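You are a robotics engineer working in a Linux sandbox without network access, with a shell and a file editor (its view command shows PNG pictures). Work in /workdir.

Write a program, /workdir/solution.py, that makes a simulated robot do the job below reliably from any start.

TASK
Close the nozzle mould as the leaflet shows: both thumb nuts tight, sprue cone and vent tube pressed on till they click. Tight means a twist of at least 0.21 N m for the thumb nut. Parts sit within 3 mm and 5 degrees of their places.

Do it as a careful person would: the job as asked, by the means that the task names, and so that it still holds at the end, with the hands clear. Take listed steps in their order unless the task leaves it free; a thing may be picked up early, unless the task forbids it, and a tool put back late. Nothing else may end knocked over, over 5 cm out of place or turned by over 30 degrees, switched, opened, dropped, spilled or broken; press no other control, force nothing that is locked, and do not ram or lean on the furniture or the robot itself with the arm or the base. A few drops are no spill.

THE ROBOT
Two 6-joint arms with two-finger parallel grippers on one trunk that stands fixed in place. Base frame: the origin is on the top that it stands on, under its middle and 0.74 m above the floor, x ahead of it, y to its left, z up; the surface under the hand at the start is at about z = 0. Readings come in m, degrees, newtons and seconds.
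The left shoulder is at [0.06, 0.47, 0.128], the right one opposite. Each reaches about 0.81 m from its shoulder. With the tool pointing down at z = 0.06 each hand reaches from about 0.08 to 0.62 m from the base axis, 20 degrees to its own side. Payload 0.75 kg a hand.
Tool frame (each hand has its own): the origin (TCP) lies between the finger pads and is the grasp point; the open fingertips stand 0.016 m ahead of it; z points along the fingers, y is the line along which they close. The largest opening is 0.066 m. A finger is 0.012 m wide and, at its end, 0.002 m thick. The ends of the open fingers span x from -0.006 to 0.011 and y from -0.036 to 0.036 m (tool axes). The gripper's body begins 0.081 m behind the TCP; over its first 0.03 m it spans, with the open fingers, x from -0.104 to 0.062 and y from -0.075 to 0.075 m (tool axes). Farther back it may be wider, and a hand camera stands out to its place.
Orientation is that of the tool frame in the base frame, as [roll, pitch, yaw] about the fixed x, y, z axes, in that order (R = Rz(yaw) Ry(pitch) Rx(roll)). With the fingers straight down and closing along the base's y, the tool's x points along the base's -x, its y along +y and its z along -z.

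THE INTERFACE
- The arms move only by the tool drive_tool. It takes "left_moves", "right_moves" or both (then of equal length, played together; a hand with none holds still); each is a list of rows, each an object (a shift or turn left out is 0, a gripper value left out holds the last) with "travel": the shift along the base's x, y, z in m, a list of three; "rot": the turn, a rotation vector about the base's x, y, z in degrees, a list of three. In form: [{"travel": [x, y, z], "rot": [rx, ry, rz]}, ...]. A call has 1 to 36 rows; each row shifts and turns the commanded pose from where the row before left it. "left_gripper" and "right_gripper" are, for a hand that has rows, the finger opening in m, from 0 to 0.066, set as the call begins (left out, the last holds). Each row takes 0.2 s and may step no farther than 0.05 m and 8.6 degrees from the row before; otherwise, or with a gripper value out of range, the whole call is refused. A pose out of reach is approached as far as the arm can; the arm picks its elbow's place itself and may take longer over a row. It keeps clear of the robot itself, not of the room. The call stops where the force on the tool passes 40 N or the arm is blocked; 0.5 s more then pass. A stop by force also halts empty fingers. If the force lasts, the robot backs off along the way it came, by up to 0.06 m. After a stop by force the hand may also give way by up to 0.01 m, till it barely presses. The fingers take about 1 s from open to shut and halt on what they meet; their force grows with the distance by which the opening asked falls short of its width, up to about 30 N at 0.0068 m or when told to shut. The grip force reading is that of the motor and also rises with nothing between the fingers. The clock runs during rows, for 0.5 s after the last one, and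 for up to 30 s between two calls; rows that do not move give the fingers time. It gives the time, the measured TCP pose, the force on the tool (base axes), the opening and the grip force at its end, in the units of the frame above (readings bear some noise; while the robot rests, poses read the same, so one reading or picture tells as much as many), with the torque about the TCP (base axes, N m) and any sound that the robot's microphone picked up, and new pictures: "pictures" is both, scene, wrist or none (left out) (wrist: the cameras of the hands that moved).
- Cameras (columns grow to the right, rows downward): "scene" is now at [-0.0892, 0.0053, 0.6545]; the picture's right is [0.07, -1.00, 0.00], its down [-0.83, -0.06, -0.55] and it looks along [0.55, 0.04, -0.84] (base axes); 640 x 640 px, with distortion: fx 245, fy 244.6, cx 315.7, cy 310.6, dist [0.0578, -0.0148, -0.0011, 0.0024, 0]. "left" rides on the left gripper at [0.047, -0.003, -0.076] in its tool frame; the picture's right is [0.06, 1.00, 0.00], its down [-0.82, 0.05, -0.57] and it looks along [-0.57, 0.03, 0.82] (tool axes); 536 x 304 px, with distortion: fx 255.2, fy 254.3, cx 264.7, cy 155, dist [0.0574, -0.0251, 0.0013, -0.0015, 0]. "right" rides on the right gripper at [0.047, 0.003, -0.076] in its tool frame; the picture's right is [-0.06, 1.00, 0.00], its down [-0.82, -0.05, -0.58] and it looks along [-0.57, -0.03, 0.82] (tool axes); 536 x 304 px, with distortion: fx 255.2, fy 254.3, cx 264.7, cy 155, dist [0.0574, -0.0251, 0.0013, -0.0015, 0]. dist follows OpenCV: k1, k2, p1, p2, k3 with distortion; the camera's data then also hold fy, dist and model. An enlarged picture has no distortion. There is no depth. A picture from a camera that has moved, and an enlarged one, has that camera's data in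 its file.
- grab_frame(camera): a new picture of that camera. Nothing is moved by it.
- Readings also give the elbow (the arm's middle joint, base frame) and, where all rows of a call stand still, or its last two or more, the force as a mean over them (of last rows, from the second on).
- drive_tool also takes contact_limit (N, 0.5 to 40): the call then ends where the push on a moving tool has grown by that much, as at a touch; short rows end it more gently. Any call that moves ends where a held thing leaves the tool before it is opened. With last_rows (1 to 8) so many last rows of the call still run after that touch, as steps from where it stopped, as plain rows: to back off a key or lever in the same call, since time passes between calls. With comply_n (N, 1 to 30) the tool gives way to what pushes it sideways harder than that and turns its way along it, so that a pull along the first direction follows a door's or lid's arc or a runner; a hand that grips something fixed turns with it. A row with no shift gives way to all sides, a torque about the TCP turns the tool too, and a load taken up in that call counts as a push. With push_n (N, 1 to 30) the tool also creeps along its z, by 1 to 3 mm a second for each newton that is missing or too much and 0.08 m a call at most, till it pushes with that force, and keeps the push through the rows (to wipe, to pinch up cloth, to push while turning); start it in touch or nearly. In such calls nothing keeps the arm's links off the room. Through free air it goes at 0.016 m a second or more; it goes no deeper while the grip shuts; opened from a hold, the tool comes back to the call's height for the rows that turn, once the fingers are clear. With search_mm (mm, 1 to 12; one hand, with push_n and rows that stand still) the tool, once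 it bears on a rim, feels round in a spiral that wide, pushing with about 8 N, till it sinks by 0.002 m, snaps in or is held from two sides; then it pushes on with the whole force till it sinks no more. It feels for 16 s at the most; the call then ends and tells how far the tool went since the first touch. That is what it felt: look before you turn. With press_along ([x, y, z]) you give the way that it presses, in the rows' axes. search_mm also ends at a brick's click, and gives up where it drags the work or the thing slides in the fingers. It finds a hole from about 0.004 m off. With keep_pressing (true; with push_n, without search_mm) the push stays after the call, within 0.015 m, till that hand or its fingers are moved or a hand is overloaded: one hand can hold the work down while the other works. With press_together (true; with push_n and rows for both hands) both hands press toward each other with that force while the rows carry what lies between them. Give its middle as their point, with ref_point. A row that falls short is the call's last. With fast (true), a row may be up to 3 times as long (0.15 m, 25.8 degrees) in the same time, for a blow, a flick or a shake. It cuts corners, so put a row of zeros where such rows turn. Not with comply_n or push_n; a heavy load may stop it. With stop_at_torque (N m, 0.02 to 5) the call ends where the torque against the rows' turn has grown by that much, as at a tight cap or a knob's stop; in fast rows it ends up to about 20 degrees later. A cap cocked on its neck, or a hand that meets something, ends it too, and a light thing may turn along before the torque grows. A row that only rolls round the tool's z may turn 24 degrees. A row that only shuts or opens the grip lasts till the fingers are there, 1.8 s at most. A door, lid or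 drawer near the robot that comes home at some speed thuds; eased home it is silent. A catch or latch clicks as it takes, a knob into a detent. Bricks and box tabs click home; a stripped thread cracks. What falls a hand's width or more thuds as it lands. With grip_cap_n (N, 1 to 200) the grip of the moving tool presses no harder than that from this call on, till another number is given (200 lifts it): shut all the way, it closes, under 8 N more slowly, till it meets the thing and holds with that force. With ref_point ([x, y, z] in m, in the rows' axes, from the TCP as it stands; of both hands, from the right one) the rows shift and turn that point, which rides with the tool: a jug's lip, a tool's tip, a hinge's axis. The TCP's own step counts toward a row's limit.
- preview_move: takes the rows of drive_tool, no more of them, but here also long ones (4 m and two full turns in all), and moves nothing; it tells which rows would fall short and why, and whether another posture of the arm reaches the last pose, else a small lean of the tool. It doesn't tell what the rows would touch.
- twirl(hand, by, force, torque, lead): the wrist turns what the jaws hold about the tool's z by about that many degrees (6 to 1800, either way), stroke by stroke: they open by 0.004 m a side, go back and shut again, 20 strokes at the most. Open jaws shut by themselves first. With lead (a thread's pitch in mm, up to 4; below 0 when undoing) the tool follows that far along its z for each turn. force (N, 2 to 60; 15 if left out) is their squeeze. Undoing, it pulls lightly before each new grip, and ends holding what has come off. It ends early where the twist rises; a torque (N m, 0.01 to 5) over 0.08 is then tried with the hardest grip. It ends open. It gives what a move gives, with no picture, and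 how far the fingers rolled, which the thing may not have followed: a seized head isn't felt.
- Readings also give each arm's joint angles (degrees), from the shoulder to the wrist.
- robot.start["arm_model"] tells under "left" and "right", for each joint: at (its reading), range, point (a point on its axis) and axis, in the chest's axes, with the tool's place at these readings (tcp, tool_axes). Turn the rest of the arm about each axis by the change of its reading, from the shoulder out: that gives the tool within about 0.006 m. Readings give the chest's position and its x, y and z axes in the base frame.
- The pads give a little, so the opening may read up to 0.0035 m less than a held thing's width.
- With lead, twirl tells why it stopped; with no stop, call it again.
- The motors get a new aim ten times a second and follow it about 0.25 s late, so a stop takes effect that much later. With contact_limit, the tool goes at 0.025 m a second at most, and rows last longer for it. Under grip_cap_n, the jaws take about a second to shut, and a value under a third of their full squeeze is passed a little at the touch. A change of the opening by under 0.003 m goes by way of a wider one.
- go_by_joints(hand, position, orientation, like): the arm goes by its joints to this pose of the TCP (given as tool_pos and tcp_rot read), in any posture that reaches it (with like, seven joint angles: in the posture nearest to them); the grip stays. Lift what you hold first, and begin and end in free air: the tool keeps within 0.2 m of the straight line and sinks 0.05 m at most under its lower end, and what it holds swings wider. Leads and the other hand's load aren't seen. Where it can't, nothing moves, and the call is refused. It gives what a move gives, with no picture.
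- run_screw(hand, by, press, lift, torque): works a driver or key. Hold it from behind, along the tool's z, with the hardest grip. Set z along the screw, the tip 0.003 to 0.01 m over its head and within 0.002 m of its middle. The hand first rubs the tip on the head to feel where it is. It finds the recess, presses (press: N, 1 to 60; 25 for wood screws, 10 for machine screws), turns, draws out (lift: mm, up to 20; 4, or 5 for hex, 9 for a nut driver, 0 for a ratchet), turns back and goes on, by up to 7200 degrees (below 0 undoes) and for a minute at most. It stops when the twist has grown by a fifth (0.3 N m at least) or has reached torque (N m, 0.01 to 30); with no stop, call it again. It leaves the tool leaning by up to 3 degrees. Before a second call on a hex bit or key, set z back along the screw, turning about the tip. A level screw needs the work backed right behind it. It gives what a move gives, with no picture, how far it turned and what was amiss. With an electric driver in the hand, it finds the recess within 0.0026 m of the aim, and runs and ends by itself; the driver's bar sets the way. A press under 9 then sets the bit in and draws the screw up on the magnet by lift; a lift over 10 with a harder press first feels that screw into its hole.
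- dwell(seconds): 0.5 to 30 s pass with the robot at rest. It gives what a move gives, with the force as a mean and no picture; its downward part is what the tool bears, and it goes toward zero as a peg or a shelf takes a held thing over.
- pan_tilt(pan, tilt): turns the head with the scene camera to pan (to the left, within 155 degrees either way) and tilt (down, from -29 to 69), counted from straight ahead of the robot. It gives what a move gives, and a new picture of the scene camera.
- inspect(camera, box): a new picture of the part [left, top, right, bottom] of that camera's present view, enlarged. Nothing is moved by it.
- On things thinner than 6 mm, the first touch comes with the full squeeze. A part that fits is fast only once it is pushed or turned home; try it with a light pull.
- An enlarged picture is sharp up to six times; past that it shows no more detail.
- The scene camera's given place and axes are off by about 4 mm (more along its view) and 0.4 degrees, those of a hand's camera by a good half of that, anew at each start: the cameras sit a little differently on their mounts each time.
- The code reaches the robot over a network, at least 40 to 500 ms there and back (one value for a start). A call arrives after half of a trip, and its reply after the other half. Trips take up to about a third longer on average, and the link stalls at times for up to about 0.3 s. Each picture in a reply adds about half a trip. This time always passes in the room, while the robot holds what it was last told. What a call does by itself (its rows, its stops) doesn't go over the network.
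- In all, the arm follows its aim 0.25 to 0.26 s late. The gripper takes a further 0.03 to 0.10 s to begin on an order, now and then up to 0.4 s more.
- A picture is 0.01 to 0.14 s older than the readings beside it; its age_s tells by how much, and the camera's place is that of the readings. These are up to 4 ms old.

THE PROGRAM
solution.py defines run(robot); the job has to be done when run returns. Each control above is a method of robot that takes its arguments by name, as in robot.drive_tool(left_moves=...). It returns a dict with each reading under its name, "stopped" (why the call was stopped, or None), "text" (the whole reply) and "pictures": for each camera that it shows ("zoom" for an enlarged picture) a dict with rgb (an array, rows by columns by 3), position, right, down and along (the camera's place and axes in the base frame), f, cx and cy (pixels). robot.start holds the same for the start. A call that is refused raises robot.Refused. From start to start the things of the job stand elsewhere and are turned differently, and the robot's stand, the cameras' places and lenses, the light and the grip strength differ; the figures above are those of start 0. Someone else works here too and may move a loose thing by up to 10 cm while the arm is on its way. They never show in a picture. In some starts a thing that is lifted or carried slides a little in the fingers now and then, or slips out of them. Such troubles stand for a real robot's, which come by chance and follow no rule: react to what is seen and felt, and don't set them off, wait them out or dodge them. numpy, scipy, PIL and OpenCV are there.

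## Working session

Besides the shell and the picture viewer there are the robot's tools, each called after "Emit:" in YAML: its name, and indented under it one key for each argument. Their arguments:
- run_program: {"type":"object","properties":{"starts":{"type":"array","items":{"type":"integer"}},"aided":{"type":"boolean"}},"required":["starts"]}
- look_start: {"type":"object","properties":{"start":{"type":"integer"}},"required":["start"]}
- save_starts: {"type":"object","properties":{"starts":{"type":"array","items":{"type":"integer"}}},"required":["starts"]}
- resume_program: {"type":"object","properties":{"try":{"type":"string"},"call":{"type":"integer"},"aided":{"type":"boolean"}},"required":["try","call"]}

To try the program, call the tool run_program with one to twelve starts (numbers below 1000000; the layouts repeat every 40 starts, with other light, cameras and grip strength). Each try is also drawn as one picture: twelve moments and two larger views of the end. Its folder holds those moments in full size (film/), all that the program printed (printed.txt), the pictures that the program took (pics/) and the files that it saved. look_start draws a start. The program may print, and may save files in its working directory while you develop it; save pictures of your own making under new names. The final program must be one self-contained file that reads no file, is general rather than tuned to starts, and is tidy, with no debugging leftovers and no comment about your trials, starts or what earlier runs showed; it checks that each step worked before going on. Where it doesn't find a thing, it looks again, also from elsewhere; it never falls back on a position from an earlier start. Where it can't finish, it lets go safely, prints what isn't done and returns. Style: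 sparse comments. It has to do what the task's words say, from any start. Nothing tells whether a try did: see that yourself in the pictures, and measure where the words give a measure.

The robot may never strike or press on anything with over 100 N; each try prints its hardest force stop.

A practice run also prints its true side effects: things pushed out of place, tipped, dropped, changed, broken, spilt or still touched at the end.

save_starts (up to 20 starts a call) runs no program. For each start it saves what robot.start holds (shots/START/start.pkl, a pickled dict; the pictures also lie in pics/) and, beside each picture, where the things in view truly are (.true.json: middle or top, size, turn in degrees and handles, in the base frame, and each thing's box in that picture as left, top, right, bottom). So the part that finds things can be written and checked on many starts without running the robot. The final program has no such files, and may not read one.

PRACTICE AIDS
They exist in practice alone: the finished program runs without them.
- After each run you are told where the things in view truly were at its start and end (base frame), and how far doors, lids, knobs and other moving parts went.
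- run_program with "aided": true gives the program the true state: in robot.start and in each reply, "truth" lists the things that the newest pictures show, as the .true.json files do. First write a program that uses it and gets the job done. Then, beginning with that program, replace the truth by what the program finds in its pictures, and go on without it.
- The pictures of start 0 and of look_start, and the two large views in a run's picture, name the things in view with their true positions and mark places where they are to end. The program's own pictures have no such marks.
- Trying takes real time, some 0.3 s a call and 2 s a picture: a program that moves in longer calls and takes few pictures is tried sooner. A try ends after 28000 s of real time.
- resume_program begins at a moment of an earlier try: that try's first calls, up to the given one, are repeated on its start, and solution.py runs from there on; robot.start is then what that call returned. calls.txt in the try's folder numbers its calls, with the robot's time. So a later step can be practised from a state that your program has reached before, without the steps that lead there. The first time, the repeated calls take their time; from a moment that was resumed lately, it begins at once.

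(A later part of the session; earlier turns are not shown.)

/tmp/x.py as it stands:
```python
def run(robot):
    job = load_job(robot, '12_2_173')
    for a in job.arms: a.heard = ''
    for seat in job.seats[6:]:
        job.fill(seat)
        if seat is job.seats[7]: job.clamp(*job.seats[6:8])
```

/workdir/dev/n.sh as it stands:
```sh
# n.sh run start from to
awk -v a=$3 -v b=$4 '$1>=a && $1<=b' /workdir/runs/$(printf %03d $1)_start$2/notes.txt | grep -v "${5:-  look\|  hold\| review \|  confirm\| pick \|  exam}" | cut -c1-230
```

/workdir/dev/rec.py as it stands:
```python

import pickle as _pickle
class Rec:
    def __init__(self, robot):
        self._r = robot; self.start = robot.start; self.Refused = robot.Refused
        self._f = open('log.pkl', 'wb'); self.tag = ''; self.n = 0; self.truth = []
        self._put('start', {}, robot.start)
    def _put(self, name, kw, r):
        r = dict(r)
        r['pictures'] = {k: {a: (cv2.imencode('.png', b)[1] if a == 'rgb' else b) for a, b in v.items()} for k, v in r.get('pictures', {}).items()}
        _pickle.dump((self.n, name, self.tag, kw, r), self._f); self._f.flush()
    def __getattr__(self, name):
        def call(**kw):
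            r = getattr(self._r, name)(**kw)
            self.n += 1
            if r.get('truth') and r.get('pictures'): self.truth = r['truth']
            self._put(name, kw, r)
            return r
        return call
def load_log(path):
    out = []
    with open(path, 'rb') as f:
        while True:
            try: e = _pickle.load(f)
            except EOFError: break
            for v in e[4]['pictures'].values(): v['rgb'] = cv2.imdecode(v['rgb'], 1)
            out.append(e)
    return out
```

Emit:
run_program:
  starts: [66,67,68,69,70,72,73,74,75,76,77,78]
  aided: true

```text
start 66: the program ran to its end; ended at 1340 s after 460 calls; force stops 0; side effects: none; picture: runs/021_start66/film.png
truly, at the start (base frame, m): oval core middle [0.176, 0.021, 0.025], turned 85.0 degrees; mould half middle [0.197, 0.226, 0.028], turned -70.0 degrees; flange clip middle [0.383, -0.343, 0.022], turned 94.0 degrees; mould half middle [0.469, 0.051, 0.028], turned 152.0 degrees; flange clip middle [0.392, -0.133, 0.022], turned 123.0 degrees; mould lid middle [0.334, 0.366, 0.01], turned 84.0 degrees; thumb nut middle [0.407, -0.246, 0.008], turned -87.0 degrees; thumb nut middle [0.457, -0.096, 0.008], turned 153.0 degrees; sprue cone middle [0.256, -0.142, 0.019], turned 3.0 degrees; vent tube middle [0.148, -0.18, 0.02], turned -12.0 degrees; casting resin can middle [0.69, 0.6, 0.061], turned -70.0 degrees
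truly, at the end (base frame, m): mould half middle [0.302, 0.05, 0.042], turned 90.0 degrees; flange clip middle [0.33, -0.01, 0.036], turned -90.0 degrees; mould half middle [0.356, 0.05, 0.042], turned -90.0 degrees; flange clip middle [0.33, 0.11, 0.036], turned 90.0 degrees; mould lid middle [0.329, 0.049, 0.08], turned -90.0 degrees; thumb nut middle [0.329, -0.029, 0.088], turned 135.0 degrees; thumb nut middle [0.33, 0.128, 0.088], turned 136.0 degrees; sprue cone middle [0.329, 0.069, 0.099], turned 69.0 degrees; vent tube middle [0.329, 0.023, 0.1], turned 108.0 degrees; casting resin can middle [0.69, 0.6, 0.061], turned -70.0 degrees

start 67: the program ran to its end; ended at 1172 s after 422 calls; force stops 0; side effects: none; picture: runs/021_start67/film.png
truly, at the start (base frame, m): oval core middle [0.351, -0.261, 0.025], turned 130.0 degrees; mould half middle [0.161, 0.311, 0.028], turned -109.0 degrees; flange clip middle [0.463, 0.122, 0.022], turned -83.0 degrees; mould half middle [0.148, 0.09, 0.028], turned -41.0 degrees; flange clip middle [0.472, -0.395, 0.022], turned 175.0 degrees; mould lid middle [0.35, 0.314, 0.01], turned 110.0 degrees; thumb nut middle [0.432, -0.099, 0.008], turned 42.0 degrees; thumb nut middle [0.489, -0.155, 0.008], turned 54.0 degrees; sprue cone middle [0.166, -0.261, 0.019], turned -18.0 degrees; vent tube middle [0.353, -0.187, 0.02], turned -128.0 degrees; mould base plate middle [0.33, 0.05, 0.048], turned -90.0 degrees; leaflet middle [0.645, 0.166, 0.133], turned -91.0 degrees
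truly, at the end (base frame, m): mould half middle [0.302, 0.051, 0.042], turned 90.0 degrees; flange clip middle [0.33, 0.111, 0.036], turned 90.0 degrees; mould half middle [0.357, 0.051, 0.042], turned -90.0 degrees; flange clip middle [0.33, -0.009, 0.036], turned -90.0 degrees; mould lid middle [0.329, 0.049, 0.08], turned -90.0 degrees; thumb nut middle [0.329, 0.128, 0.088], turned -170.0 degrees; thumb nut middle [0.329, -0.029, 0.088], turned -14.0 degrees; sprue cone middle [0.329, 0.069, 0.099], turned 71.0 degrees; vent tube middle [0.329, 0.023, 0.1], turned 47.0 degrees; casting resin can middle [0.69, 0.6, 0.061], turned -70.0 degrees

start 68: the program ran to its end; ended at 1369 s after 555 calls; force stops 0; side effects: none; picture: runs/021_start68/film.png
truly, at the start (base frame, m): oval core middle [0.139, -0.164, 0.025], turned 6.0 degrees; mould half middle [0.26, 0.39, 0.028], turned 5.0 degrees; flange clip middle [0.343, -0.267, 0.022], turned 62.0 degrees; mould half middle [0.404, 0.048, 0.028], turned -101.0 degrees; flange clip middle [0.183, 0.167, 0.022], turned 101.0 degrees; mould lid middle [0.422, 0.3, 0.01], turned -72.0 degrees; thumb nut middle [0.549, -0.094, 0.008], turned 44.0 degrees; thumb nut middle [0.458, -0.118, 0.008], turned 177.0 degrees; sprue cone middle [0.174, 0.045, 0.019], turned 149.0 degrees; vent tube middle [0.207, -0.03, 0.02], turned 94.0 degrees; mould base plate middle [0.28, 0.15, 0.048], turned -90.0 degrees; leaflet middle [0.601, 0.163, 0.133], turned -92.0 degrees
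truly, at the end (base frame, m): mould half middle [0.252, 0.151, 0.042], turned 89.0 degrees; flange clip middle [0.278, 0.09, 0.036], turned -90.0 degrees; mould half middle [0.306, 0.15, 0.042], turned -91.0 degrees; flange clip middle [0.281, 0.21, 0.036], turned 90.0 degrees; mould lid middle [0.279, 0.15, 0.08], turned -91.0 degrees; thumb nut middle [0.28, 0.229, 0.088], turned -152.0 degrees; thumb nut middle [0.279, 0.072, 0.088], turned 49.0 degrees; sprue cone middle [0.279, 0.17, 0.099], turned -137.0 degrees; vent tube middle [0.279, 0.124, 0.1], turned -143.0 degrees; spoke cross middle [0.34, -0.895, 0.006], turned -45.0 degrees; casting resin can middle [0.64, 0.7, 0.061], turned -70.0 degrees
core: the core is not where it was
near half: the half slipped out

start 69: the program ran to its end; ended at 929 s after 347 calls; force stops 0; side effects: none; picture: runs/021_start69/film.png
truly, at the start (base frame, m): oval core middle [0.473, -0.147, 0.025], turned 82.0 degrees; mould half middle [0.162, 0.07, 0.028], turned -117.0 degrees; flange clip middle [0.31, -0.028, 0.022], turned 128.0 degrees; mould half middle [0.436, 0.156, 0.028], turned -84.0 degrees; flange clip middle [0.535, -0.192, 0.022], turned -10.0 degrees; mould lid middle [0.351, 0.359, 0.01], turned 146.0 degrees; thumb nut middle [0.209, -0.209, 0.008], turned 158.0 degrees; thumb nut middle [0.493, -0.027, 0.008], turned -101.0 degrees; sprue cone middle [0.309, -0.1, 0.019], turned 170.0 degrees; vent tube middle [0.363, -0.205, 0.02], turned 115.0 degrees; mould base plate middle [0.33, 0.15, 0.048], turned -90.0 degrees; leaflet middle [0.639, 0.158, 0.133], turned -91.0 degrees
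truly, at the end (base frame, m): mould half middle [0.357, 0.15, 0.042], turned -90.0 degrees; flange clip middle [0.33, 0.211, 0.036], turned 90.0 degrees; mould half middle [0.303, 0.151, 0.042], turned 90.0 degrees; flange clip middle [0.33, 0.089, 0.036], turned -90.0 degrees; mould lid middle [0.33, 0.149, 0.08], turned -90.0 degrees; thumb nut middle [0.33, 0.072, 0.088], turned 10.0 degrees; thumb nut middle [0.33, 0.229, 0.088], turned -81.0 degrees; sprue cone middle [0.309, -0.1, 0.019], turned 170.0 degrees; vent tube middle [0.363, -0.205, 0.02], turned 115.0 degrees; mould base plate middle [0.33, 0.15, 0.048], turned -90.0 degrees; leaflet middle [0.639, 0.158, 0.133], turned -91.0 degrees; spoke cross middle [0.39, -0.895, 0.006], turned -45.0 degrees
tightening the left nut: the fingers lost the left nut
tightening the left nut: a pose is out of the left arm's reach
tightening the left nut: a pose is out of the left arm's reach
tightening the left nut: a pose is out of the left arm's reach
Stopped: tightening the left nut failed. Not done: sprue cone, vent tube, tightening.
The hands stay where they are: a pose is out of the left arm's reach.

start 70: the program ran to its end; ended at 1328 s after 543 calls; force stops 0; side effects: none; picture: runs/021_start70/film.png
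truly, at the start (base frame, m): oval core middle [0.391, -0.288, 0.025], turned 0.0 degrees; mould half middle [0.158, 0.302, 0.028], turned 118.0 degrees; flange clip middle [0.169, 0.16, 0.022], turned -90.0 degrees; mould half middle [0.409, 0.146, 0.028], turned 101.0 degrees; flange clip middle [0.426, -0.018, 0.022], turned -134.0 degrees; mould lid middle [0.376, 0.422, 0.01], turned 61.0 degrees; thumb nut middle [0.254, 0.275, 0.008], turned 102.0 degrees; thumb nut middle [0.235, -0.051, 0.008], turned -16.0 degrees; sprue cone middle [0.387, -0.094, 0.019], turned -94.0 degrees; vent tube middle [0.311, -0.158, 0.02], turned -101.0 degrees; mould base plate middle [0.28, 0.1, 0.048], turned -90.0 degrees; leaflet middle [0.578, 0.102, 0.133], turned -87.0 degrees
truly, at the end (base frame, m): mould half middle [0.253, 0.101, 0.042], turned 90.0 degrees; flange clip middle [0.28, 0.161, 0.036], turned 90.0 degrees; mould half middle [0.307, 0.1, 0.042], turned -90.0 degrees; flange clip middle [0.279, 0.039, 0.036], turned -90.0 degrees; mould lid middle [0.28, 0.101, 0.08], turned -90.0 degrees; thumb nut middle [0.28, 0.179, 0.088], turned 25.0 degrees; thumb nut middle [0.28, 0.022, 0.088], turned 26.0 degrees; sprue cone middle [0.28, 0.121, 0.099], turned -22.0 degrees; vent tube middle [0.28, 0.075, 0.1], turned 13.0 degrees; casting resin can middle [0.64, 0.65, 0.061], turned -70.0 degrees; spoke cross middle [0.34, -0.945, 0.006], turned -45.0 degrees
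core: the core is not where it was
far half: the left arm was stopped on its way: stopped in row 9 (left hand): the held thing left the tool; the commanded pose is now the measured one
far half: the left arm was stopped on its way: stopped in row 8 (left hand): the held thing left the tool; the commanded pose is now the measured one

start 72: the program ran to its end; ended at 1289 s after 468 calls; force stops 0; side effects: none; picture: runs/021_start72/film.png
truly, at the start (base frame, m): oval core middle [0.49, 0.049, 0.025], turned -88.0 degrees; mould half middle [0.185, 0.111, 0.028], turned 32.0 degrees; flange clip middle [0.146, -0.002, 0.022], turned -83.0 degrees; mould half middle [0.274, 0.391, 0.028], turned 116.0 degrees; flange clip middle [0.186, -0.204, 0.022], turned 22.0 degrees; mould lid middle [0.456, 0.418, 0.01], turned -95.0 degrees; thumb nut middle [0.42, -0.005, 0.008], turned -5.0 degrees; thumb nut middle [0.216, -0.029, 0.008], turned -42.0 degrees; sprue cone middle [0.547, -0.217, 0.019], turned -10.0 degrees; vent tube middle [0.424, -0.085, 0.02], turned 167.0 degrees; mould base plate middle [0.33, 0.15, 0.048], turned -90.0 degrees; leaflet middle [0.643, 0.208, 0.133], turned -85.0 degrees
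truly, at the end (base frame, m): mould half middle [0.355, 0.149, 0.042], turned -91.0 degrees; flange clip middle [0.33, 0.21, 0.036], turned 89.0 degrees; mould half middle [0.302, 0.151, 0.042], turned 89.0 degrees; flange clip middle [0.327, 0.089, 0.036], turned -91.0 degrees; mould lid middle [0.329, 0.15, 0.08], turned -91.0 degrees; thumb nut middle [0.33, 0.228, 0.088], turned -4.0 degrees; thumb nut middle [0.327, 0.071, 0.088], turned -13.0 degrees; sprue cone middle [0.329, 0.17, 0.099], turned 68.0 degrees; vent tube middle [0.328, 0.124, 0.1], turned -85.0 degrees; spoke cross middle [0.39, -0.895, 0.006], turned -45.0 degrees; casting resin can middle [0.69, 0.7, 0.061], turned -70.0 degrees
right clip: the clip is not where it was

start 73: the program ran to its end; ended at 1451 s after 472 calls; force stops 0; side effects: none; picture: runs/021_start73/film.png
truly, at the start (base frame, m): oval core middle [0.174, 0.179, 0.025], turned -6.0 degrees; mould half middle [0.214, 0.388, 0.028], turned 16.0 degrees; flange clip middle [0.367, -0.284, 0.022], turned 18.0 degrees; mould half middle [0.445, 0.231, 0.028], turned -83.0 degrees; flange clip middle [0.315, -0.104, 0.022], turned 127.0 degrees; mould lid middle [0.591, 0.385, 0.01], turned -6.0 degrees; thumb nut middle [0.211, -0.121, 0.008], turned -73.0 degrees; thumb nut middle [0.438, -0.083, 0.008], turned 83.0 degrees; sprue cone middle [0.208, 0.077, 0.019], turned 176.0 degrees; vent tube middle [0.482, 0.065, 0.02], turned -166.0 degrees; mould base plate middle [0.33, 0.15, 0.048], turned -90.0 degrees; leaflet middle [0.64, 0.078, 0.133], turned -95.0 degrees
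truly, at the end (base frame, m): mould half middle [0.302, 0.15, 0.042], turned 90.0 degrees; flange clip middle [0.329, 0.089, 0.036], turned -90.0 degrees; mould half middle [0.357, 0.15, 0.042], turned -90.0 degrees; flange clip middle [0.33, 0.21, 0.036], turned 90.0 degrees; mould lid middle [0.33, 0.15, 0.08], turned -90.0 degrees; thumb nut middle [0.33, 0.071, 0.088], turned -15.0 degrees; thumb nut middle [0.33, 0.228, 0.088], turned 138.0 degrees; sprue cone middle [0.329, 0.17, 0.099], turned -121.0 degrees; vent tube middle [0.33, 0.124, 0.1], turned -93.0 degrees; spoke cross middle [0.39, -0.895, 0.006], turned -45.0 degrees
left clip: the clip is not where it was

start 74: the program ran to its end; ended at 1266 s after 464 calls; force stops 0; side effects: none; picture: runs/021_start74/film.png
truly, at the start (base frame, m): oval core middle [0.442, -0.032, 0.025], turned -42.0 degrees; mould half middle [0.286, 0.476, 0.028], turned 153.0 degrees; flange clip middle [0.438, 0.117, 0.022], turned 49.0 degrees; mould half middle [0.122, 0.233, 0.028], turned 70.0 degrees; flange clip middle [0.371, -0.165, 0.022], turned 176.0 degrees; mould lid middle [0.506, 0.326, 0.01], turned 99.0 degrees; thumb nut middle [0.529, 0.08, 0.008], turned -61.0 degrees; thumb nut middle [0.295, -0.276, 0.008], turned -110.0 degrees; sprue cone middle [0.536, -0.102, 0.019], turned 37.0 degrees; vent tube middle [0.219, 0.054, 0.02], turned 17.0 degrees; mould base plate middle [0.33, 0.15, 0.048], turned -90.0 degrees; leaflet middle [0.664, 0.16, 0.133], turned -90.0 degrees
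truly, at the end (base frame, m): mould half middle [0.3, 0.151, 0.042], turned 88.0 degrees; flange clip middle [0.329, 0.21, 0.036], turned 88.0 degrees; mould half middle [0.354, 0.149, 0.042], turned -91.0 degrees; flange clip middle [0.325, 0.089, 0.036], turned -91.0 degrees; mould lid middle [0.328, 0.149, 0.08], turned -92.0 degrees; thumb nut middle [0.329, 0.229, 0.088], turned -118.0 degrees; thumb nut middle [0.325, 0.072, 0.088], turned -49.0 degrees; sprue cone middle [0.328, 0.169, 0.099], turned 110.0 degrees; vent tube middle [0.327, 0.124, 0.1], turned 138.0 degrees; spoke cross middle [0.39, -0.895, 0.006], turned -45.0 degrees
lid: the lid is not where it was

start 75: the program ran to its end; ended at 1215 s after 449 calls; force stops 0; side effects: none; picture: runs/021_start75/film.png
truly, at the start (base frame, m): oval core middle [0.465, 0.057, 0.025], turned 154.0 degrees; mould half middle [0.213, 0.237, 0.028], turned -81.0 degrees; flange clip middle [0.486, -0.092, 0.022], turned 178.0 degrees; mould half middle [0.35, 0.281, 0.028], turned -68.0 degrees; flange clip middle [0.187, -0.253, 0.022], turned 119.0 degrees; mould lid middle [0.489, 0.219, 0.01], turned -90.0 degrees; thumb nut middle [0.427, 0.168, 0.008], turned 128.0 degrees; thumb nut middle [0.342, -0.148, 0.008], turned -63.0 degrees; sprue cone middle [0.134, -0.115, 0.019], turned 96.0 degrees; vent tube middle [0.29, -0.105, 0.02], turned -180.0 degrees; mould base plate middle [0.33, 0.05, 0.048], turned -90.0 degrees; leaflet middle [0.638, 0.018, 0.133], turned -89.0 degrees
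truly, at the end (base frame, m): mould half middle [0.357, 0.05, 0.042], turned -90.0 degrees; flange clip middle [0.331, 0.11, 0.036], turned 90.0 degrees; mould half middle [0.303, 0.05, 0.042], turned 90.0 degrees; flange clip middle [0.331, -0.009, 0.036], turned -90.0 degrees; mould lid middle [0.33, 0.049, 0.08], turned -90.0 degrees; thumb nut middle [0.33, 0.128, 0.088], turned 135.0 degrees; thumb nut middle [0.33, -0.029, 0.088], turned -85.0 degrees; sprue cone middle [0.33, 0.069, 0.099], turned -180.0 degrees; vent tube middle [0.33, 0.023, 0.1], turned -17.0 degrees; casting resin can middle [0.69, 0.6, 0.061], turned -70.0 degrees
left nut: the nut is not where it was

start 76: the program ran to its end; ended at 1110 s after 428 calls; force stops 0; side effects: none; picture: runs/021_start76/film.png
truly, at the start (base frame, m): oval core middle [0.497, 0.12, 0.025], turned -135.0 degrees; mould half middle [0.13, 0.161, 0.028], turned -64.0 degrees; flange clip middle [0.449, 0.235, 0.022], turned -150.0 degrees; mould half middle [0.391, 0.377, 0.028], turned 77.0 degrees; flange clip middle [0.436, -0.159, 0.022], turned 100.0 degrees; mould lid middle [0.246, 0.434, 0.01], turned 126.0 degrees; thumb nut middle [0.335, -0.086, 0.008], turned 109.0 degrees; thumb nut middle [0.465, 0.0, 0.008], turned 155.0 degrees; sprue cone middle [0.149, -0.073, 0.019], turned -37.0 degrees; vent tube middle [0.286, -0.066, 0.02], turned 140.0 degrees; mould base plate middle [0.33, 0.15, 0.048], turned -90.0 degrees; leaflet middle [0.657, 0.065, 0.133], turned -91.0 degrees
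truly, at the end (base frame, m): mould half middle [0.357, 0.15, 0.042], turned -91.0 degrees; flange clip middle [0.332, 0.21, 0.036], turned 90.0 degrees; mould half middle [0.303, 0.151, 0.042], turned 89.0 degrees; flange clip middle [0.329, 0.09, 0.036], turned -90.0 degrees; mould lid middle [0.329, 0.15, 0.08], turned -90.0 degrees; thumb nut middle [0.33, 0.071, 0.088], turned 168.0 degrees; thumb nut middle [0.33, 0.228, 0.088], turned 89.0 degrees; sprue cone middle [0.329, 0.17, 0.099], turned 45.0 degrees; vent tube middle [0.329, 0.124, 0.1], turned -108.0 degrees; spoke cross middle [0.39, -0.895, 0.006], turned -45.0 degrees

start 77: the program ran to its end; ended at 1141 s after 462 calls; force stops 0; side effects: none; picture: runs/021_start77/film.png
truly, at the start (base frame, m): oval core middle [0.238, 0.104, 0.025], turned -106.0 degrees; mould half middle [0.144, 0.289, 0.028], turned -136.0 degrees; flange clip middle [0.223, -0.273, 0.022], turned 89.0 degrees; mould half middle [0.403, 0.362, 0.028], turned -106.0 degrees; flange clip middle [0.249, -0.191, 0.022], turned 148.0 degrees; mould lid middle [0.469, 0.064, 0.01], turned -72.0 degrees; thumb nut middle [0.274, -0.116, 0.008], turned 157.0 degrees; thumb nut middle [0.366, -0.223, 0.008], turned -84.0 degrees; sprue cone middle [0.265, -0.047, 0.019], turned 101.0 degrees; vent tube middle [0.359, -0.009, 0.02], turned -62.0 degrees; mould base plate middle [0.33, 0.15, 0.048], turned -90.0 degrees; leaflet middle [0.653, 0.118, 0.133], turned -89.0 degrees
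truly, at the end (base frame, m): mould half middle [0.357, 0.15, 0.042], turned -90.0 degrees; flange clip middle [0.33, 0.089, 0.036], turned -90.0 degrees; mould half middle [0.303, 0.15, 0.042], turned 90.0 degrees; flange clip middle [0.331, 0.21, 0.036], turned 90.0 degrees; mould lid middle [0.33, 0.15, 0.08], turned -90.0 degrees; thumb nut middle [0.33, 0.228, 0.088], turned -153.0 degrees; thumb nut middle [0.33, 0.071, 0.088], turned -84.0 degrees; sprue cone middle [0.33, 0.17, 0.099], turned 176.0 degrees; vent tube middle [0.33, 0.124, 0.1], turned 101.0 degrees; spoke cross middle [0.39, -0.895, 0.006], turned -45.0 degrees
near half: the half is not where it was

start 78: the program ran to its end; ended at 1254 s after 455 calls; force stops 0; side effects: none; picture: runs/021_start78/film.png
truly, at the start (base frame, m): oval core middle [0.281, -0.031, 0.025], turned -3.0 degrees; mould half middle [0.194, 0.217, 0.028], turned 134.0 degrees; flange clip middle [0.403, -0.162, 0.022], turned -99.0 degrees; mould half middle [0.364, 0.513, 0.028], turned 138.0 degrees; flange clip middle [0.432, -0.059, 0.022], turned 175.0 degrees; mould lid middle [0.435, 0.197, 0.01], turned -86.0 degrees; thumb nut middle [0.159, 0.11, 0.008], turned 47.0 degrees; thumb nut middle [0.311, -0.224, 0.008], turned -178.0 degrees; sprue cone middle [0.486, -0.052, 0.019], turned 12.0 degrees; vent tube middle [0.079, 0.124, 0.02], turned -165.0 degrees; mould base plate middle [0.33, 0.15, 0.048], turned -90.0 degrees; leaflet middle [0.644, 0.148, 0.133], turned -89.0 degrees
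truly, at the end (base frame, m): mould half middle [0.355, 0.15, 0.042], turned -91.0 degrees; flange clip middle [0.327, 0.09, 0.036], turned -91.0 degrees; mould half middle [0.301, 0.152, 0.042], turned 89.0 degrees; flange clip middle [0.329, 0.211, 0.036], turned 89.0 degrees; mould lid middle [0.327, 0.152, 0.08], turned -90.0 degrees; thumb nut middle [0.328, 0.229, 0.088], turned 85.0 degrees; thumb nut middle [0.327, 0.072, 0.088], turned 69.0 degrees; sprue cone middle [0.327, 0.172, 0.099], turned 87.0 degrees; vent tube middle [0.327, 0.126, 0.1], turned -29.0 degrees; spoke cross middle [0.39, -0.895, 0.006], turned -45.0 degrees; casting resin can middle [0.69, 0.7, 0.061], turned -70.0 degrees
```

```bash
cd /workdir && ls && ls runs | tail -15 && wc -l src/*.py && cat build.sh && sh dev/n.sh 21 69 290 350 | cut -c1-260 | tail -120
```

```text
__pycache__
build.sh
dev
mont.py
old
pics
runs
shots
solution.py
src
start0
states
020_start25
020_start31
020_start9
021_start66
021_start67
021_start68
021_start69
021_start70
021_start72
021_start73
021_start74
021_start75
021_start76
021_start77
021_start78
   89 src/a_head.py
   56 src/b_kin.py
  128 src/c_mesh.py
  135 src/d_parts.py
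  253 src/e_vis.py
  147 src/f_find.py
  246 src/g_arm.py
  263 src/h_bench.py
  242 src/i_handle.py
  291 src/j_job.py
 1850 total
cd /workdir; cat src/*.py dev/rec.py dev/hook.py > solution.py; for x in "$@"; do if [ -f "dev/$x.py" ]; then cat "dev/$x.py" >> solution.py; else echo "$x" >> solution.py; fi; done; python3 -m py_compile solution.py
290 centre [-0.95 -0.25 0.84 -0.15 -0.04 -0.50]
291 turn 324.4 0.05 27.7 [2.4 -3.0 1.4] []
292 centre [0.30 -0.56 0.60 -0.48 -0.24 -0.14]
293 turn 36.6 0.10 27.7 [1.7 -0.90 1.2] []
297 SEATED left nut [-0.21 0.22 0.96 0.65 -0.13 99.8]
300 centre [0.60 -1.3 -30.9 0.26 0.12 -0.56]
301 centre [0.55 0.79 -0.78 0.10 0.14 0.02]
303 turn 3.0 0.05 29.0 [-1.9 0.60 -0.20] []
304 turn 8.0 0.05 29.0 [-1.4 0.40 -0.50] []
305 turn 8.0 0.02 29.0 [-0.80 0.30 2.7] []
306 turn 8.0 0.03 29.0 [-1.5 1.0 1.1] []
307 turn 8.0 0.01 29.0 [1.2 -1.0 3.4] []
308 turn 8.0 0.00 29.0 [-1.8 1.1 2.8] []
309 turn 8.0 0.03 29.0 [-0.10 0.10 2.4] []
310 turn 8.0 0.05 29.0 [-1.1 0.70 0.70] []
311 turn 8.0 0.00 29.0 [-1.7 1.8 1.6] []
312 turn 8.0 0.02 29.0 [-1.2 0.80 2.5] []
313 turn 8.0 -0.03 29.0 [-1.9 0.60 2.9] []
314 turn 8.0 0.02 29.0 [-1.2 0.90 2.2] []
315 turn 8.0 0.05 29.0 [-1.1 1.1 2.9] []
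316 turn 8.0 0.06 29.0 [-2.3 2.8 0.50] []
317 turn 8.0 0.08 29.0 [-2.0 1.8 2.7] []
318 turn 8.0 0.04 29.0 [-3.1 1.7 1.1] []
319 turn 8.0 0.05 29.0 [-0.30 0.30 2.9] []
320 turn 8.0 0.04 29.0 [-1.9 3.0 1.7] []
321 turn 8.0 0.10 29.0 [0.30 0.50 0.10] []
322 turn 8.0 0.07 29.0 [-0.50 1.5 0.20] []
323 turn 8.0 0.02 29.0 [0.80 -1.3 0.10] []
324 turn 8.0 0.08 29.0 [1.4 1.1 1.4] []
325 turn 8.0 0.05 29.0 [2.0 -1.8 -0.80] []
326 turn 8.0 -0.00 29.0 [2.6 -1.2 0.00] []
327 turn 8.0 0.06 29.0 [1.0 -1.2 1.2] []
328 turn 8.0 0.03 29.0 [1.2 -1.3 3.6] []
329 turn 8.0 0.04 29.0 [1.9 -1.4 2.4] []
330 turn 8.0 0.09 29.0 [2.4 -2.5 6.9] []
331 turn 8.0 0.03 29.0 [1.7 -2.0 -0.30] []
332 turn 8.0 0.09 29.0 [5.8 -4.7 6.0] []
333 turn 8.0 0.06 29.0 [3.8 -2.6 0.30] []
334 turn 8.0 0.02 29.0 [2.9 -2.8 1.0] []
335 turn 8.0 0.09 29.0 [2.6 -1.9 0.20] []
336 turn 8.0 0.06 29.0 [-0.10 1.0 0.30] []
337 centre [1.2 0.71 1.9 -0.59 -0.26 5.0]
338 centre [-0.91 -0.96 1.6 -0.44 -0.35 0.00]
340 turn 8.0 0.12 28.7 [3.5 -2.2 -0.90] []
341 turn 3.0 -0.00 28.1 [5.3 -3.7 1.0] []
342 turn 8.0 0.24 27.7 [3.4 -3.1 1.0] []
342 TIGHT left nut 0.02 0.22 286.0
343 TROUBLE tightening the left nut the fingers lost the left nut
344 TROUBLE tightening the left nut a pose is out of the left arm's reach
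345 TROUBLE tightening the left nut a pose is out of the left arm's reach
346 TROUBLE tightening the left nut a pose is out of the left arm's reach
```

```bash
cd /workdir && cat src/j_job.py
```

```text
# ---------------------------------------------------------------- the job

TIGHT = 0.34  # N m beyond the wrist's own friction


class Seat:
    """A part's place on a base part, and the points over it, in mm, where it has to find a narrow way."""

    def __init__(self, name, base, place, yaws, gates, clear=None):
        self.name, self.kind, self.base, self.yaws = name, name.split()[-1], base, yaws
        self.place, self.gates = np.array(place) * MM, np.array(gates) * MM
        self.clear = np.array(clear or gates[0]) * MM
        self.yaw, self.part = yaws[0], None
        self.snaps, self.clicked = self.kind in ("cone", "tube"), False

    def turned(self, yaw):
        return self.base.T @ upright(*self.place, yaw * DEG)

    @property
    def T(self):
        return self.turned(self.yaw)

    def miss(self, T):
        return gap(inv(self.T) @ T, np.eye(4))

    def holds(self, part):
        miss = min((self.miss(T) for T in part.T @ part.twins), key=lambda m: norm(m[3:]))
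        height = THREAD + 0.002 if self.kind == "nut" else 0.0025
        return (norm(miss[:2]) < 0.0026 and abs(miss[2]) < height and norm(miss[3:5 if part.round else 6]) < 4 * DEG
                and self.clicked == self.snaps)


class Job(Handler):
    def __init__(self, robot):
        super().__init__(robot)
        plate, lid = self.plate, self.lid
        stud = STUD_TOP - DECK
        self.seats = [
            Seat("core", plate, (0, 0, DECK), (0, 180), [(0, 0, 15)]),
            Seat("far half", plate, (0, 0, DECK), (0,), [(0, -0.5, 8)], (0, 2, 50)),
            Seat("near half", plate, (0, 0, DECK), (180,), [(0, 0, 8)], (0, 4, 56)),
            Seat("right clip", plate, (60.2, 0, DECK), (0,), [(1.1, 0, 54)], (-1.5, 0, stud)),
            Seat("left clip", plate, (-60.2, 0, DECK), (180,), [(1.1, 0, 54)], (-1.5, 0, stud)),
            Seat("lid", plate, (0, 0, DECK + 56), (0,), [(0, 0, stud - 56), (0, 0, 10)]),
            Seat("right nut", plate, (STUD, 0, DECK + 66), (90, 45, 135, 0), [(0, 0, stud - 66)]),
            Seat("left nut", plate, (-STUD, 0, DECK + 66), (90, 45, 135, 0), [(0, 0, stud - 66)]),
            Seat("sprue cone", lid, (SPRUE, 0, 10), (90, -90, 45, 0), [(0, 0, 10)]),
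            Seat("vent tube", lid, (VENT, 0, 10), (135, -135, 180, 90), [(0, 0, 10)])]
        self.clamped = False

    def do(self):
        for arm in self.arms:
            arm.sync()
        self.retry("finding the mould", self.get_bearings, 3)
        for seat in self.seats[:8]:
            self.fill(seat)
        self.clamp(*self.seats[6:8])
        for seat in self.seats[8:]:
            self.fill(seat)

    def retry(self, name, step, tries):
        for attempt in range(tries):
            try:
                if attempt:
                    self.free_hands()
                return step(attempt)
            except (Trouble, self.robot.Refused) as trouble:
                print(f"{name}: {trouble}")
                note('TROUBLE', name, trouble)
                if STRICT: raise
        raise Trouble(f"{name} failed")

    def get_bearings(self, attempt):
        for part in self.things:
            part.T = None
        self.survey()
        if self.plate.T is None:
            raise Trouble("the base plate is not seen")
        if self.plate.T[1, 0] > 0:
            self.plate.T = turned(self.plate, 180).T
        self.tune(self.left)

    def fill(self, seat):
        loose = [p for p in self.things if p.kind == seat.kind and not p.seat]
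        part = min(loose, key=lambda p: np.inf if p.T is None else p.T[1, 3])

        def step(attempt):
            note('=====', seat.name, self.left.reply['t'])
            if attempt or part.T is None:
                hints = [part.T, seat.T] if part.seat else []
                part.T = part.seat = None
                if not self.find(part, hints=hints):
                    raise Trouble(f"the {part.kind} is not found")
                self.review()
            if not seat.holds(part):
                self.fit(self.fetch(part, self.takers(seat)), seat)
            part.seat = seat
            if seat.kind == "nut":
                self.run_down(seat, part)
            else:
                T = min(part.T @ part.twins, key=lambda T: norm(seat.miss(T)[3:]))
                part.T = upright(*T[:2, 3], seat.T[2, 3], yaw_of(T))
            seat.part = part

        self.retry(seat.name, step, 8)

    def takers(self, seat):
        """The arms that work well at a seat, each with its grasps."""
        ease = {arm: [(max(self.ease(arm, seat.turned(yaw) @ grasp.T) for yaw in seat.yaws), grasp)
                      for grasp in FITTING[seat.kind]] for arm in self.arms}
        for least in (0.8, 0.55, 0):
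            takers = [(arm, [grasp for e, grasp in ease[arm] if e > least]) for arm in self.arms]
            takers = [(arm, grasps) for arm, grasps in takers if grasps]
            if takers:
                return takers
        raise Trouble(f"the place of the {seat.name} is out of reach")

    def bring(self, arm, seat, offset, step=0.012, stir=0.0, free=True, hold=None):
        """Moves the load to a point over its seat, and tells where the cameras then show it."""
        path = arm.line(seat.T @ pose(offset) @ inv(arm.hold if hold is None else hold), step=step)
        path[:-1] = [shifted(T, rot(Z * 0.45 * k) @ X * stir * np.sin(1.2 * k)) for k, T in enumerate(path[:-1])]
        arm.drive(path, free, picture=True)
        seat.clicked |= seat.snaps and "snap" in arm.heard
        if not any(p is self.plate or p.seat for p in self.look(arm)):
            raise Lost("the mould is not seen")
        if seat.kind == "lid":
            self.look_from_head(arm)
        miss = seat.miss(arm.T @ arm.hold)
        note('gauge', miss / U, 'aim', seat.miss(arm.aim @ arm.hold)[:3] / MM, 'F', arm.reply.get(arm.side + '_mean force'), sound(arm.reply))
        return miss

    def work_in(self, arm, seat, gate, rise):
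        """Feels the load through a narrow place."""
        depth = {"clip": 0.014, "nut": 0.007}.get(seat.kind, 0.008)
        start = np.r_[(seat.clear if seat.kind == "half" else gate)[:2], gate[2] + rise]
        for attempt in range(7):
            self.bring(arm, seat, start)
            miss = self.bring(arm, seat, gate + Z * 0.004, 0.005)
            if norm(miss[:2] - gate[:2]) > 1.6 * MM and attempt % 3 == 0:
                continue
            miss = self.bring(arm, seat, gate - Z * depth, 0.0007, min(1 + 0.4 * attempt, 2.5) * MM, False)
            if miss[2] + abs(miss[4]) * STUD * MM * (seat.kind == "lid") < gate[2] - depth + 0.0045:
                return miss
        raise Trouble(f"the {seat.name} does not go on")

    def push_home(self, arm, seat, miss):
        hold, height = arm.hold, THREAD * (seat.kind == "nut")
        for extra in (0.002, 0.006, 0.011, 0.016, 0.021, None):
            heel = min(miss[3], 0) * 0.03 * (seat.kind == "half")
            if seat.clicked if seat.snaps else miss[2] + heel < height + 2 * MM:
                return miss
            if extra:
                stir = (extra > 0.005) * MM
                step = 0.001 if stir or seat.snaps else 0.004
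                miss = self.bring(arm, seat, Z * (height - extra), step, stir, False, hold)
        raise Trouble(f"the {seat.name} does not go home")

    def release(self, arm, seat, part):
        """Lets go of a part on the mould and measures it."""
        self.let_go(arm, 0.11)
        arm.grip(OPEN, picture=True)
        T = self.examine(arm, part, spread([0.15, 0.15, 2], [1, 1, 8]) if part.kind == "nut" else spread(2, 2))
        if T is None:
            raise Lost(f"the {seat.name} is not seen in its place")
        part.T = T
        note('SEATED', seat.name, seat.miss(T) / U)
        if not seat.holds(part):
            raise Trouble(f"the {seat.name} does not sit right")

    def fit(self, arm, seat):
        part, arm.heard = arm.load, ""
        seat.yaw = max(seat.yaws, key=lambda yaw: round(min(self.ease(arm, seat.turned(yaw) @ inv(arm.hold)), 0.5), 1))
        self.carry(arm, seat.T @ pose(seat.clear + Z * max(0.018, 0.115 - seat.T[2, 3] - seat.clear[2])))
        if seat.clear[2] > seat.gates[0][2]:
            self.bring(arm, seat, seat.clear + Z * 0.008)
        for gate, rise in zip(seat.gates, (0.013, 0.008)):
            miss = self.work_in(arm, seat, gate, rise)
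        miss = self.push_home(arm, seat, miss)
        for push in (0.001, 0.002, 0.0035):
            if seat.kind == "clip" and miss[0] > MM:
                miss = self.bring(arm, seat, -X * push, free=False)
        if seat.kind == "nut":
            self.start_nut(arm, seat, part)
        else:
            T = arm.T @ arm.hold
            part.T, part.seat, arm.load = upright(*T[:2, 3], seat.T[2, 3], yaw_of(T)), seat, None
        self.release(arm, seat, part)

    def start_nut(self, arm, seat, nut):
        """Catches the thread by turning about the stud, wherever the nut sits in the fingers."""
        angle = min(80 * DEG, 165 * DEG - arm.q[5])
        start = inv(seat.T) @ arm.aim
        arm.drive([seat.T @ upright(0, 0, 0, -a) @ start for a in np.linspace(0, angle, 11)], free=False)
        nut.T = upright(*seat.T[:2, 3], seat.T[2, 3] + THREAD - LEAD * angle, yaw_of(arm.T @ arm.hold))
        nut.seat, arm.load = seat, None
        arm.grip(0.046, picture=True)
        self.centre(arm, nut)
        self.wind(arm, nut)

    def wind(self, arm, nut):
        """Screws a nut to just above the lid; farther down it would tip the lid."""
        while (angle := (nut.seat.miss(nut.T)[2] - 0.4 * MM) / LEAD) > 10 * DEG:
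            if arm.q[5] + min(angle, np.pi) > 168 * DEG:
                self.turn_back(arm, nut)
            self.turn_nut(arm, nut, min(angle, 168 * DEG - arm.q[5]))

    def run_down(self, seat, nut):
        for _ in range(4):
            if seat.miss(nut.T)[2] < 1.4 * MM:
                return
            arm = self.straddle(nut)
            self.wind(arm, nut)
            self.release(arm, seat, nut)
        raise Trouble(f"the {seat.name} does not run down")

    def turn_nut(self, arm, nut, angle):
        width = FITTING["nut"][0].width
        if not arm.roll(angle, 0 if arm.width > width + 0.003 else None) or abs(arm.width - width) > 0.004:
            raise Trouble(f"the fingers lost the {nut.seat.name}")
        nut.T = nut.T @ upright(0, 0, -LEAD * angle, -angle)
        note('turn', angle / DEG, arm.twist, arm.width / MM, arm.reply[arm.side + '_ft_force'], sound(arm.reply))

    def round_nut(self, arm, nut, roll):
        """The tool's pose on a nut's axis with its flats between the fingers, nearest to this roll of the wrist."""
        poses = nut.T @ nut.twins @ pose(Z * (PINCH[2] + 0.005), pointing_down(0))
        options = [(abs(q[5] - roll), k) for k, T in enumerate(poses) if (q := arm.joints(T)) is not None]
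        if not options:
            raise NoWay(f"the {nut.seat.name} is out of reach")
        return poses[min(options)[1]]

    def centre(self, arm, nut):
        for _ in range(2):
            self.look(arm)
            goal = self.round_nut(arm, nut, arm.q[5])
            miss = gap(goal, arm.T)
            note('centre', miss / U)
            if norm(miss[:2]) < 1.3 * MM and abs(miss[2]) < 2 * MM and norm(miss[3:5]) < 1.5 * DEG:
                break
            arm.move(goal, 0.006, picture=True)

    def turn_back(self, arm, nut):
        arm.roll(-((arm.q[5] + 168 * DEG) // nut.period) * nut.period, 0.04, picture=True)
        self.centre(arm, nut)

    def straddle(self, nut):
        arm = self.takers(nut.seat)[0][0]
        nut.T = upright(*nut.seat.T[:2, 3], nut.T[2, 3], yaw_of(nut.T))
        arm.grip(0.042)
        self.travel(arm, arm.raised(backed(self.round_nut(arm, nut, -110 * DEG), 0.03)), picture=True)
        self.centre(arm, nut)
        return arm

    def tighten(self, nut, torque, back):
        arm = self.straddle(nut)
        arm.roll(4 * DEG)
        idle, twist, angle = np.clip(arm.twist, 0.02, 0.15), 0.0, 0.0
        while twist < torque:
            if angle > 4 * np.pi:
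                raise Trouble(f"the {nut.seat.name} does not get tight")
            if arm.q[5] > 160 * DEG:
                self.turn_back(arm, nut)
            step = (8 if angle and twist < 0.08 else 3) * DEG
            self.turn_nut(arm, nut, step)
            twist, angle = arm.twist - idle, angle + step
        note('TIGHT', nut.seat.name, idle, twist, angle / DEG)
        if back:
            self.turn_nut(arm, nut, -back * DEG)
        self.release(arm, nut.seat, nut)

    def clamp(self, first, second):
        """Levels the lid between the nuts, then tightens both."""
        for seat, torque, back in ((second, 0.12, 45), (first, TIGHT, 0), (second, TIGHT, 0)):
            self.retry(f"tightening the {seat.name}", lambda _: self.tighten(seat.part, torque, back), 4)
        self.clamped = True


def run(robot):
    job = Job(robot)
    try:
        job.do()
    except Trouble as trouble:
        undone = [seat.name for seat in job.seats if not seat.part] + ["tightening"] * (not job.clamped)
        print(f"Stopped: {trouble}. Not done: {', '.join(undone)}.")
    try:
        job.free_hands()
        for arm in job.arms:
            job.park(arm)
    except (Trouble, robot.Refused) as trouble:
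        print(f"The hands stay where they are: {trouble}.")
```

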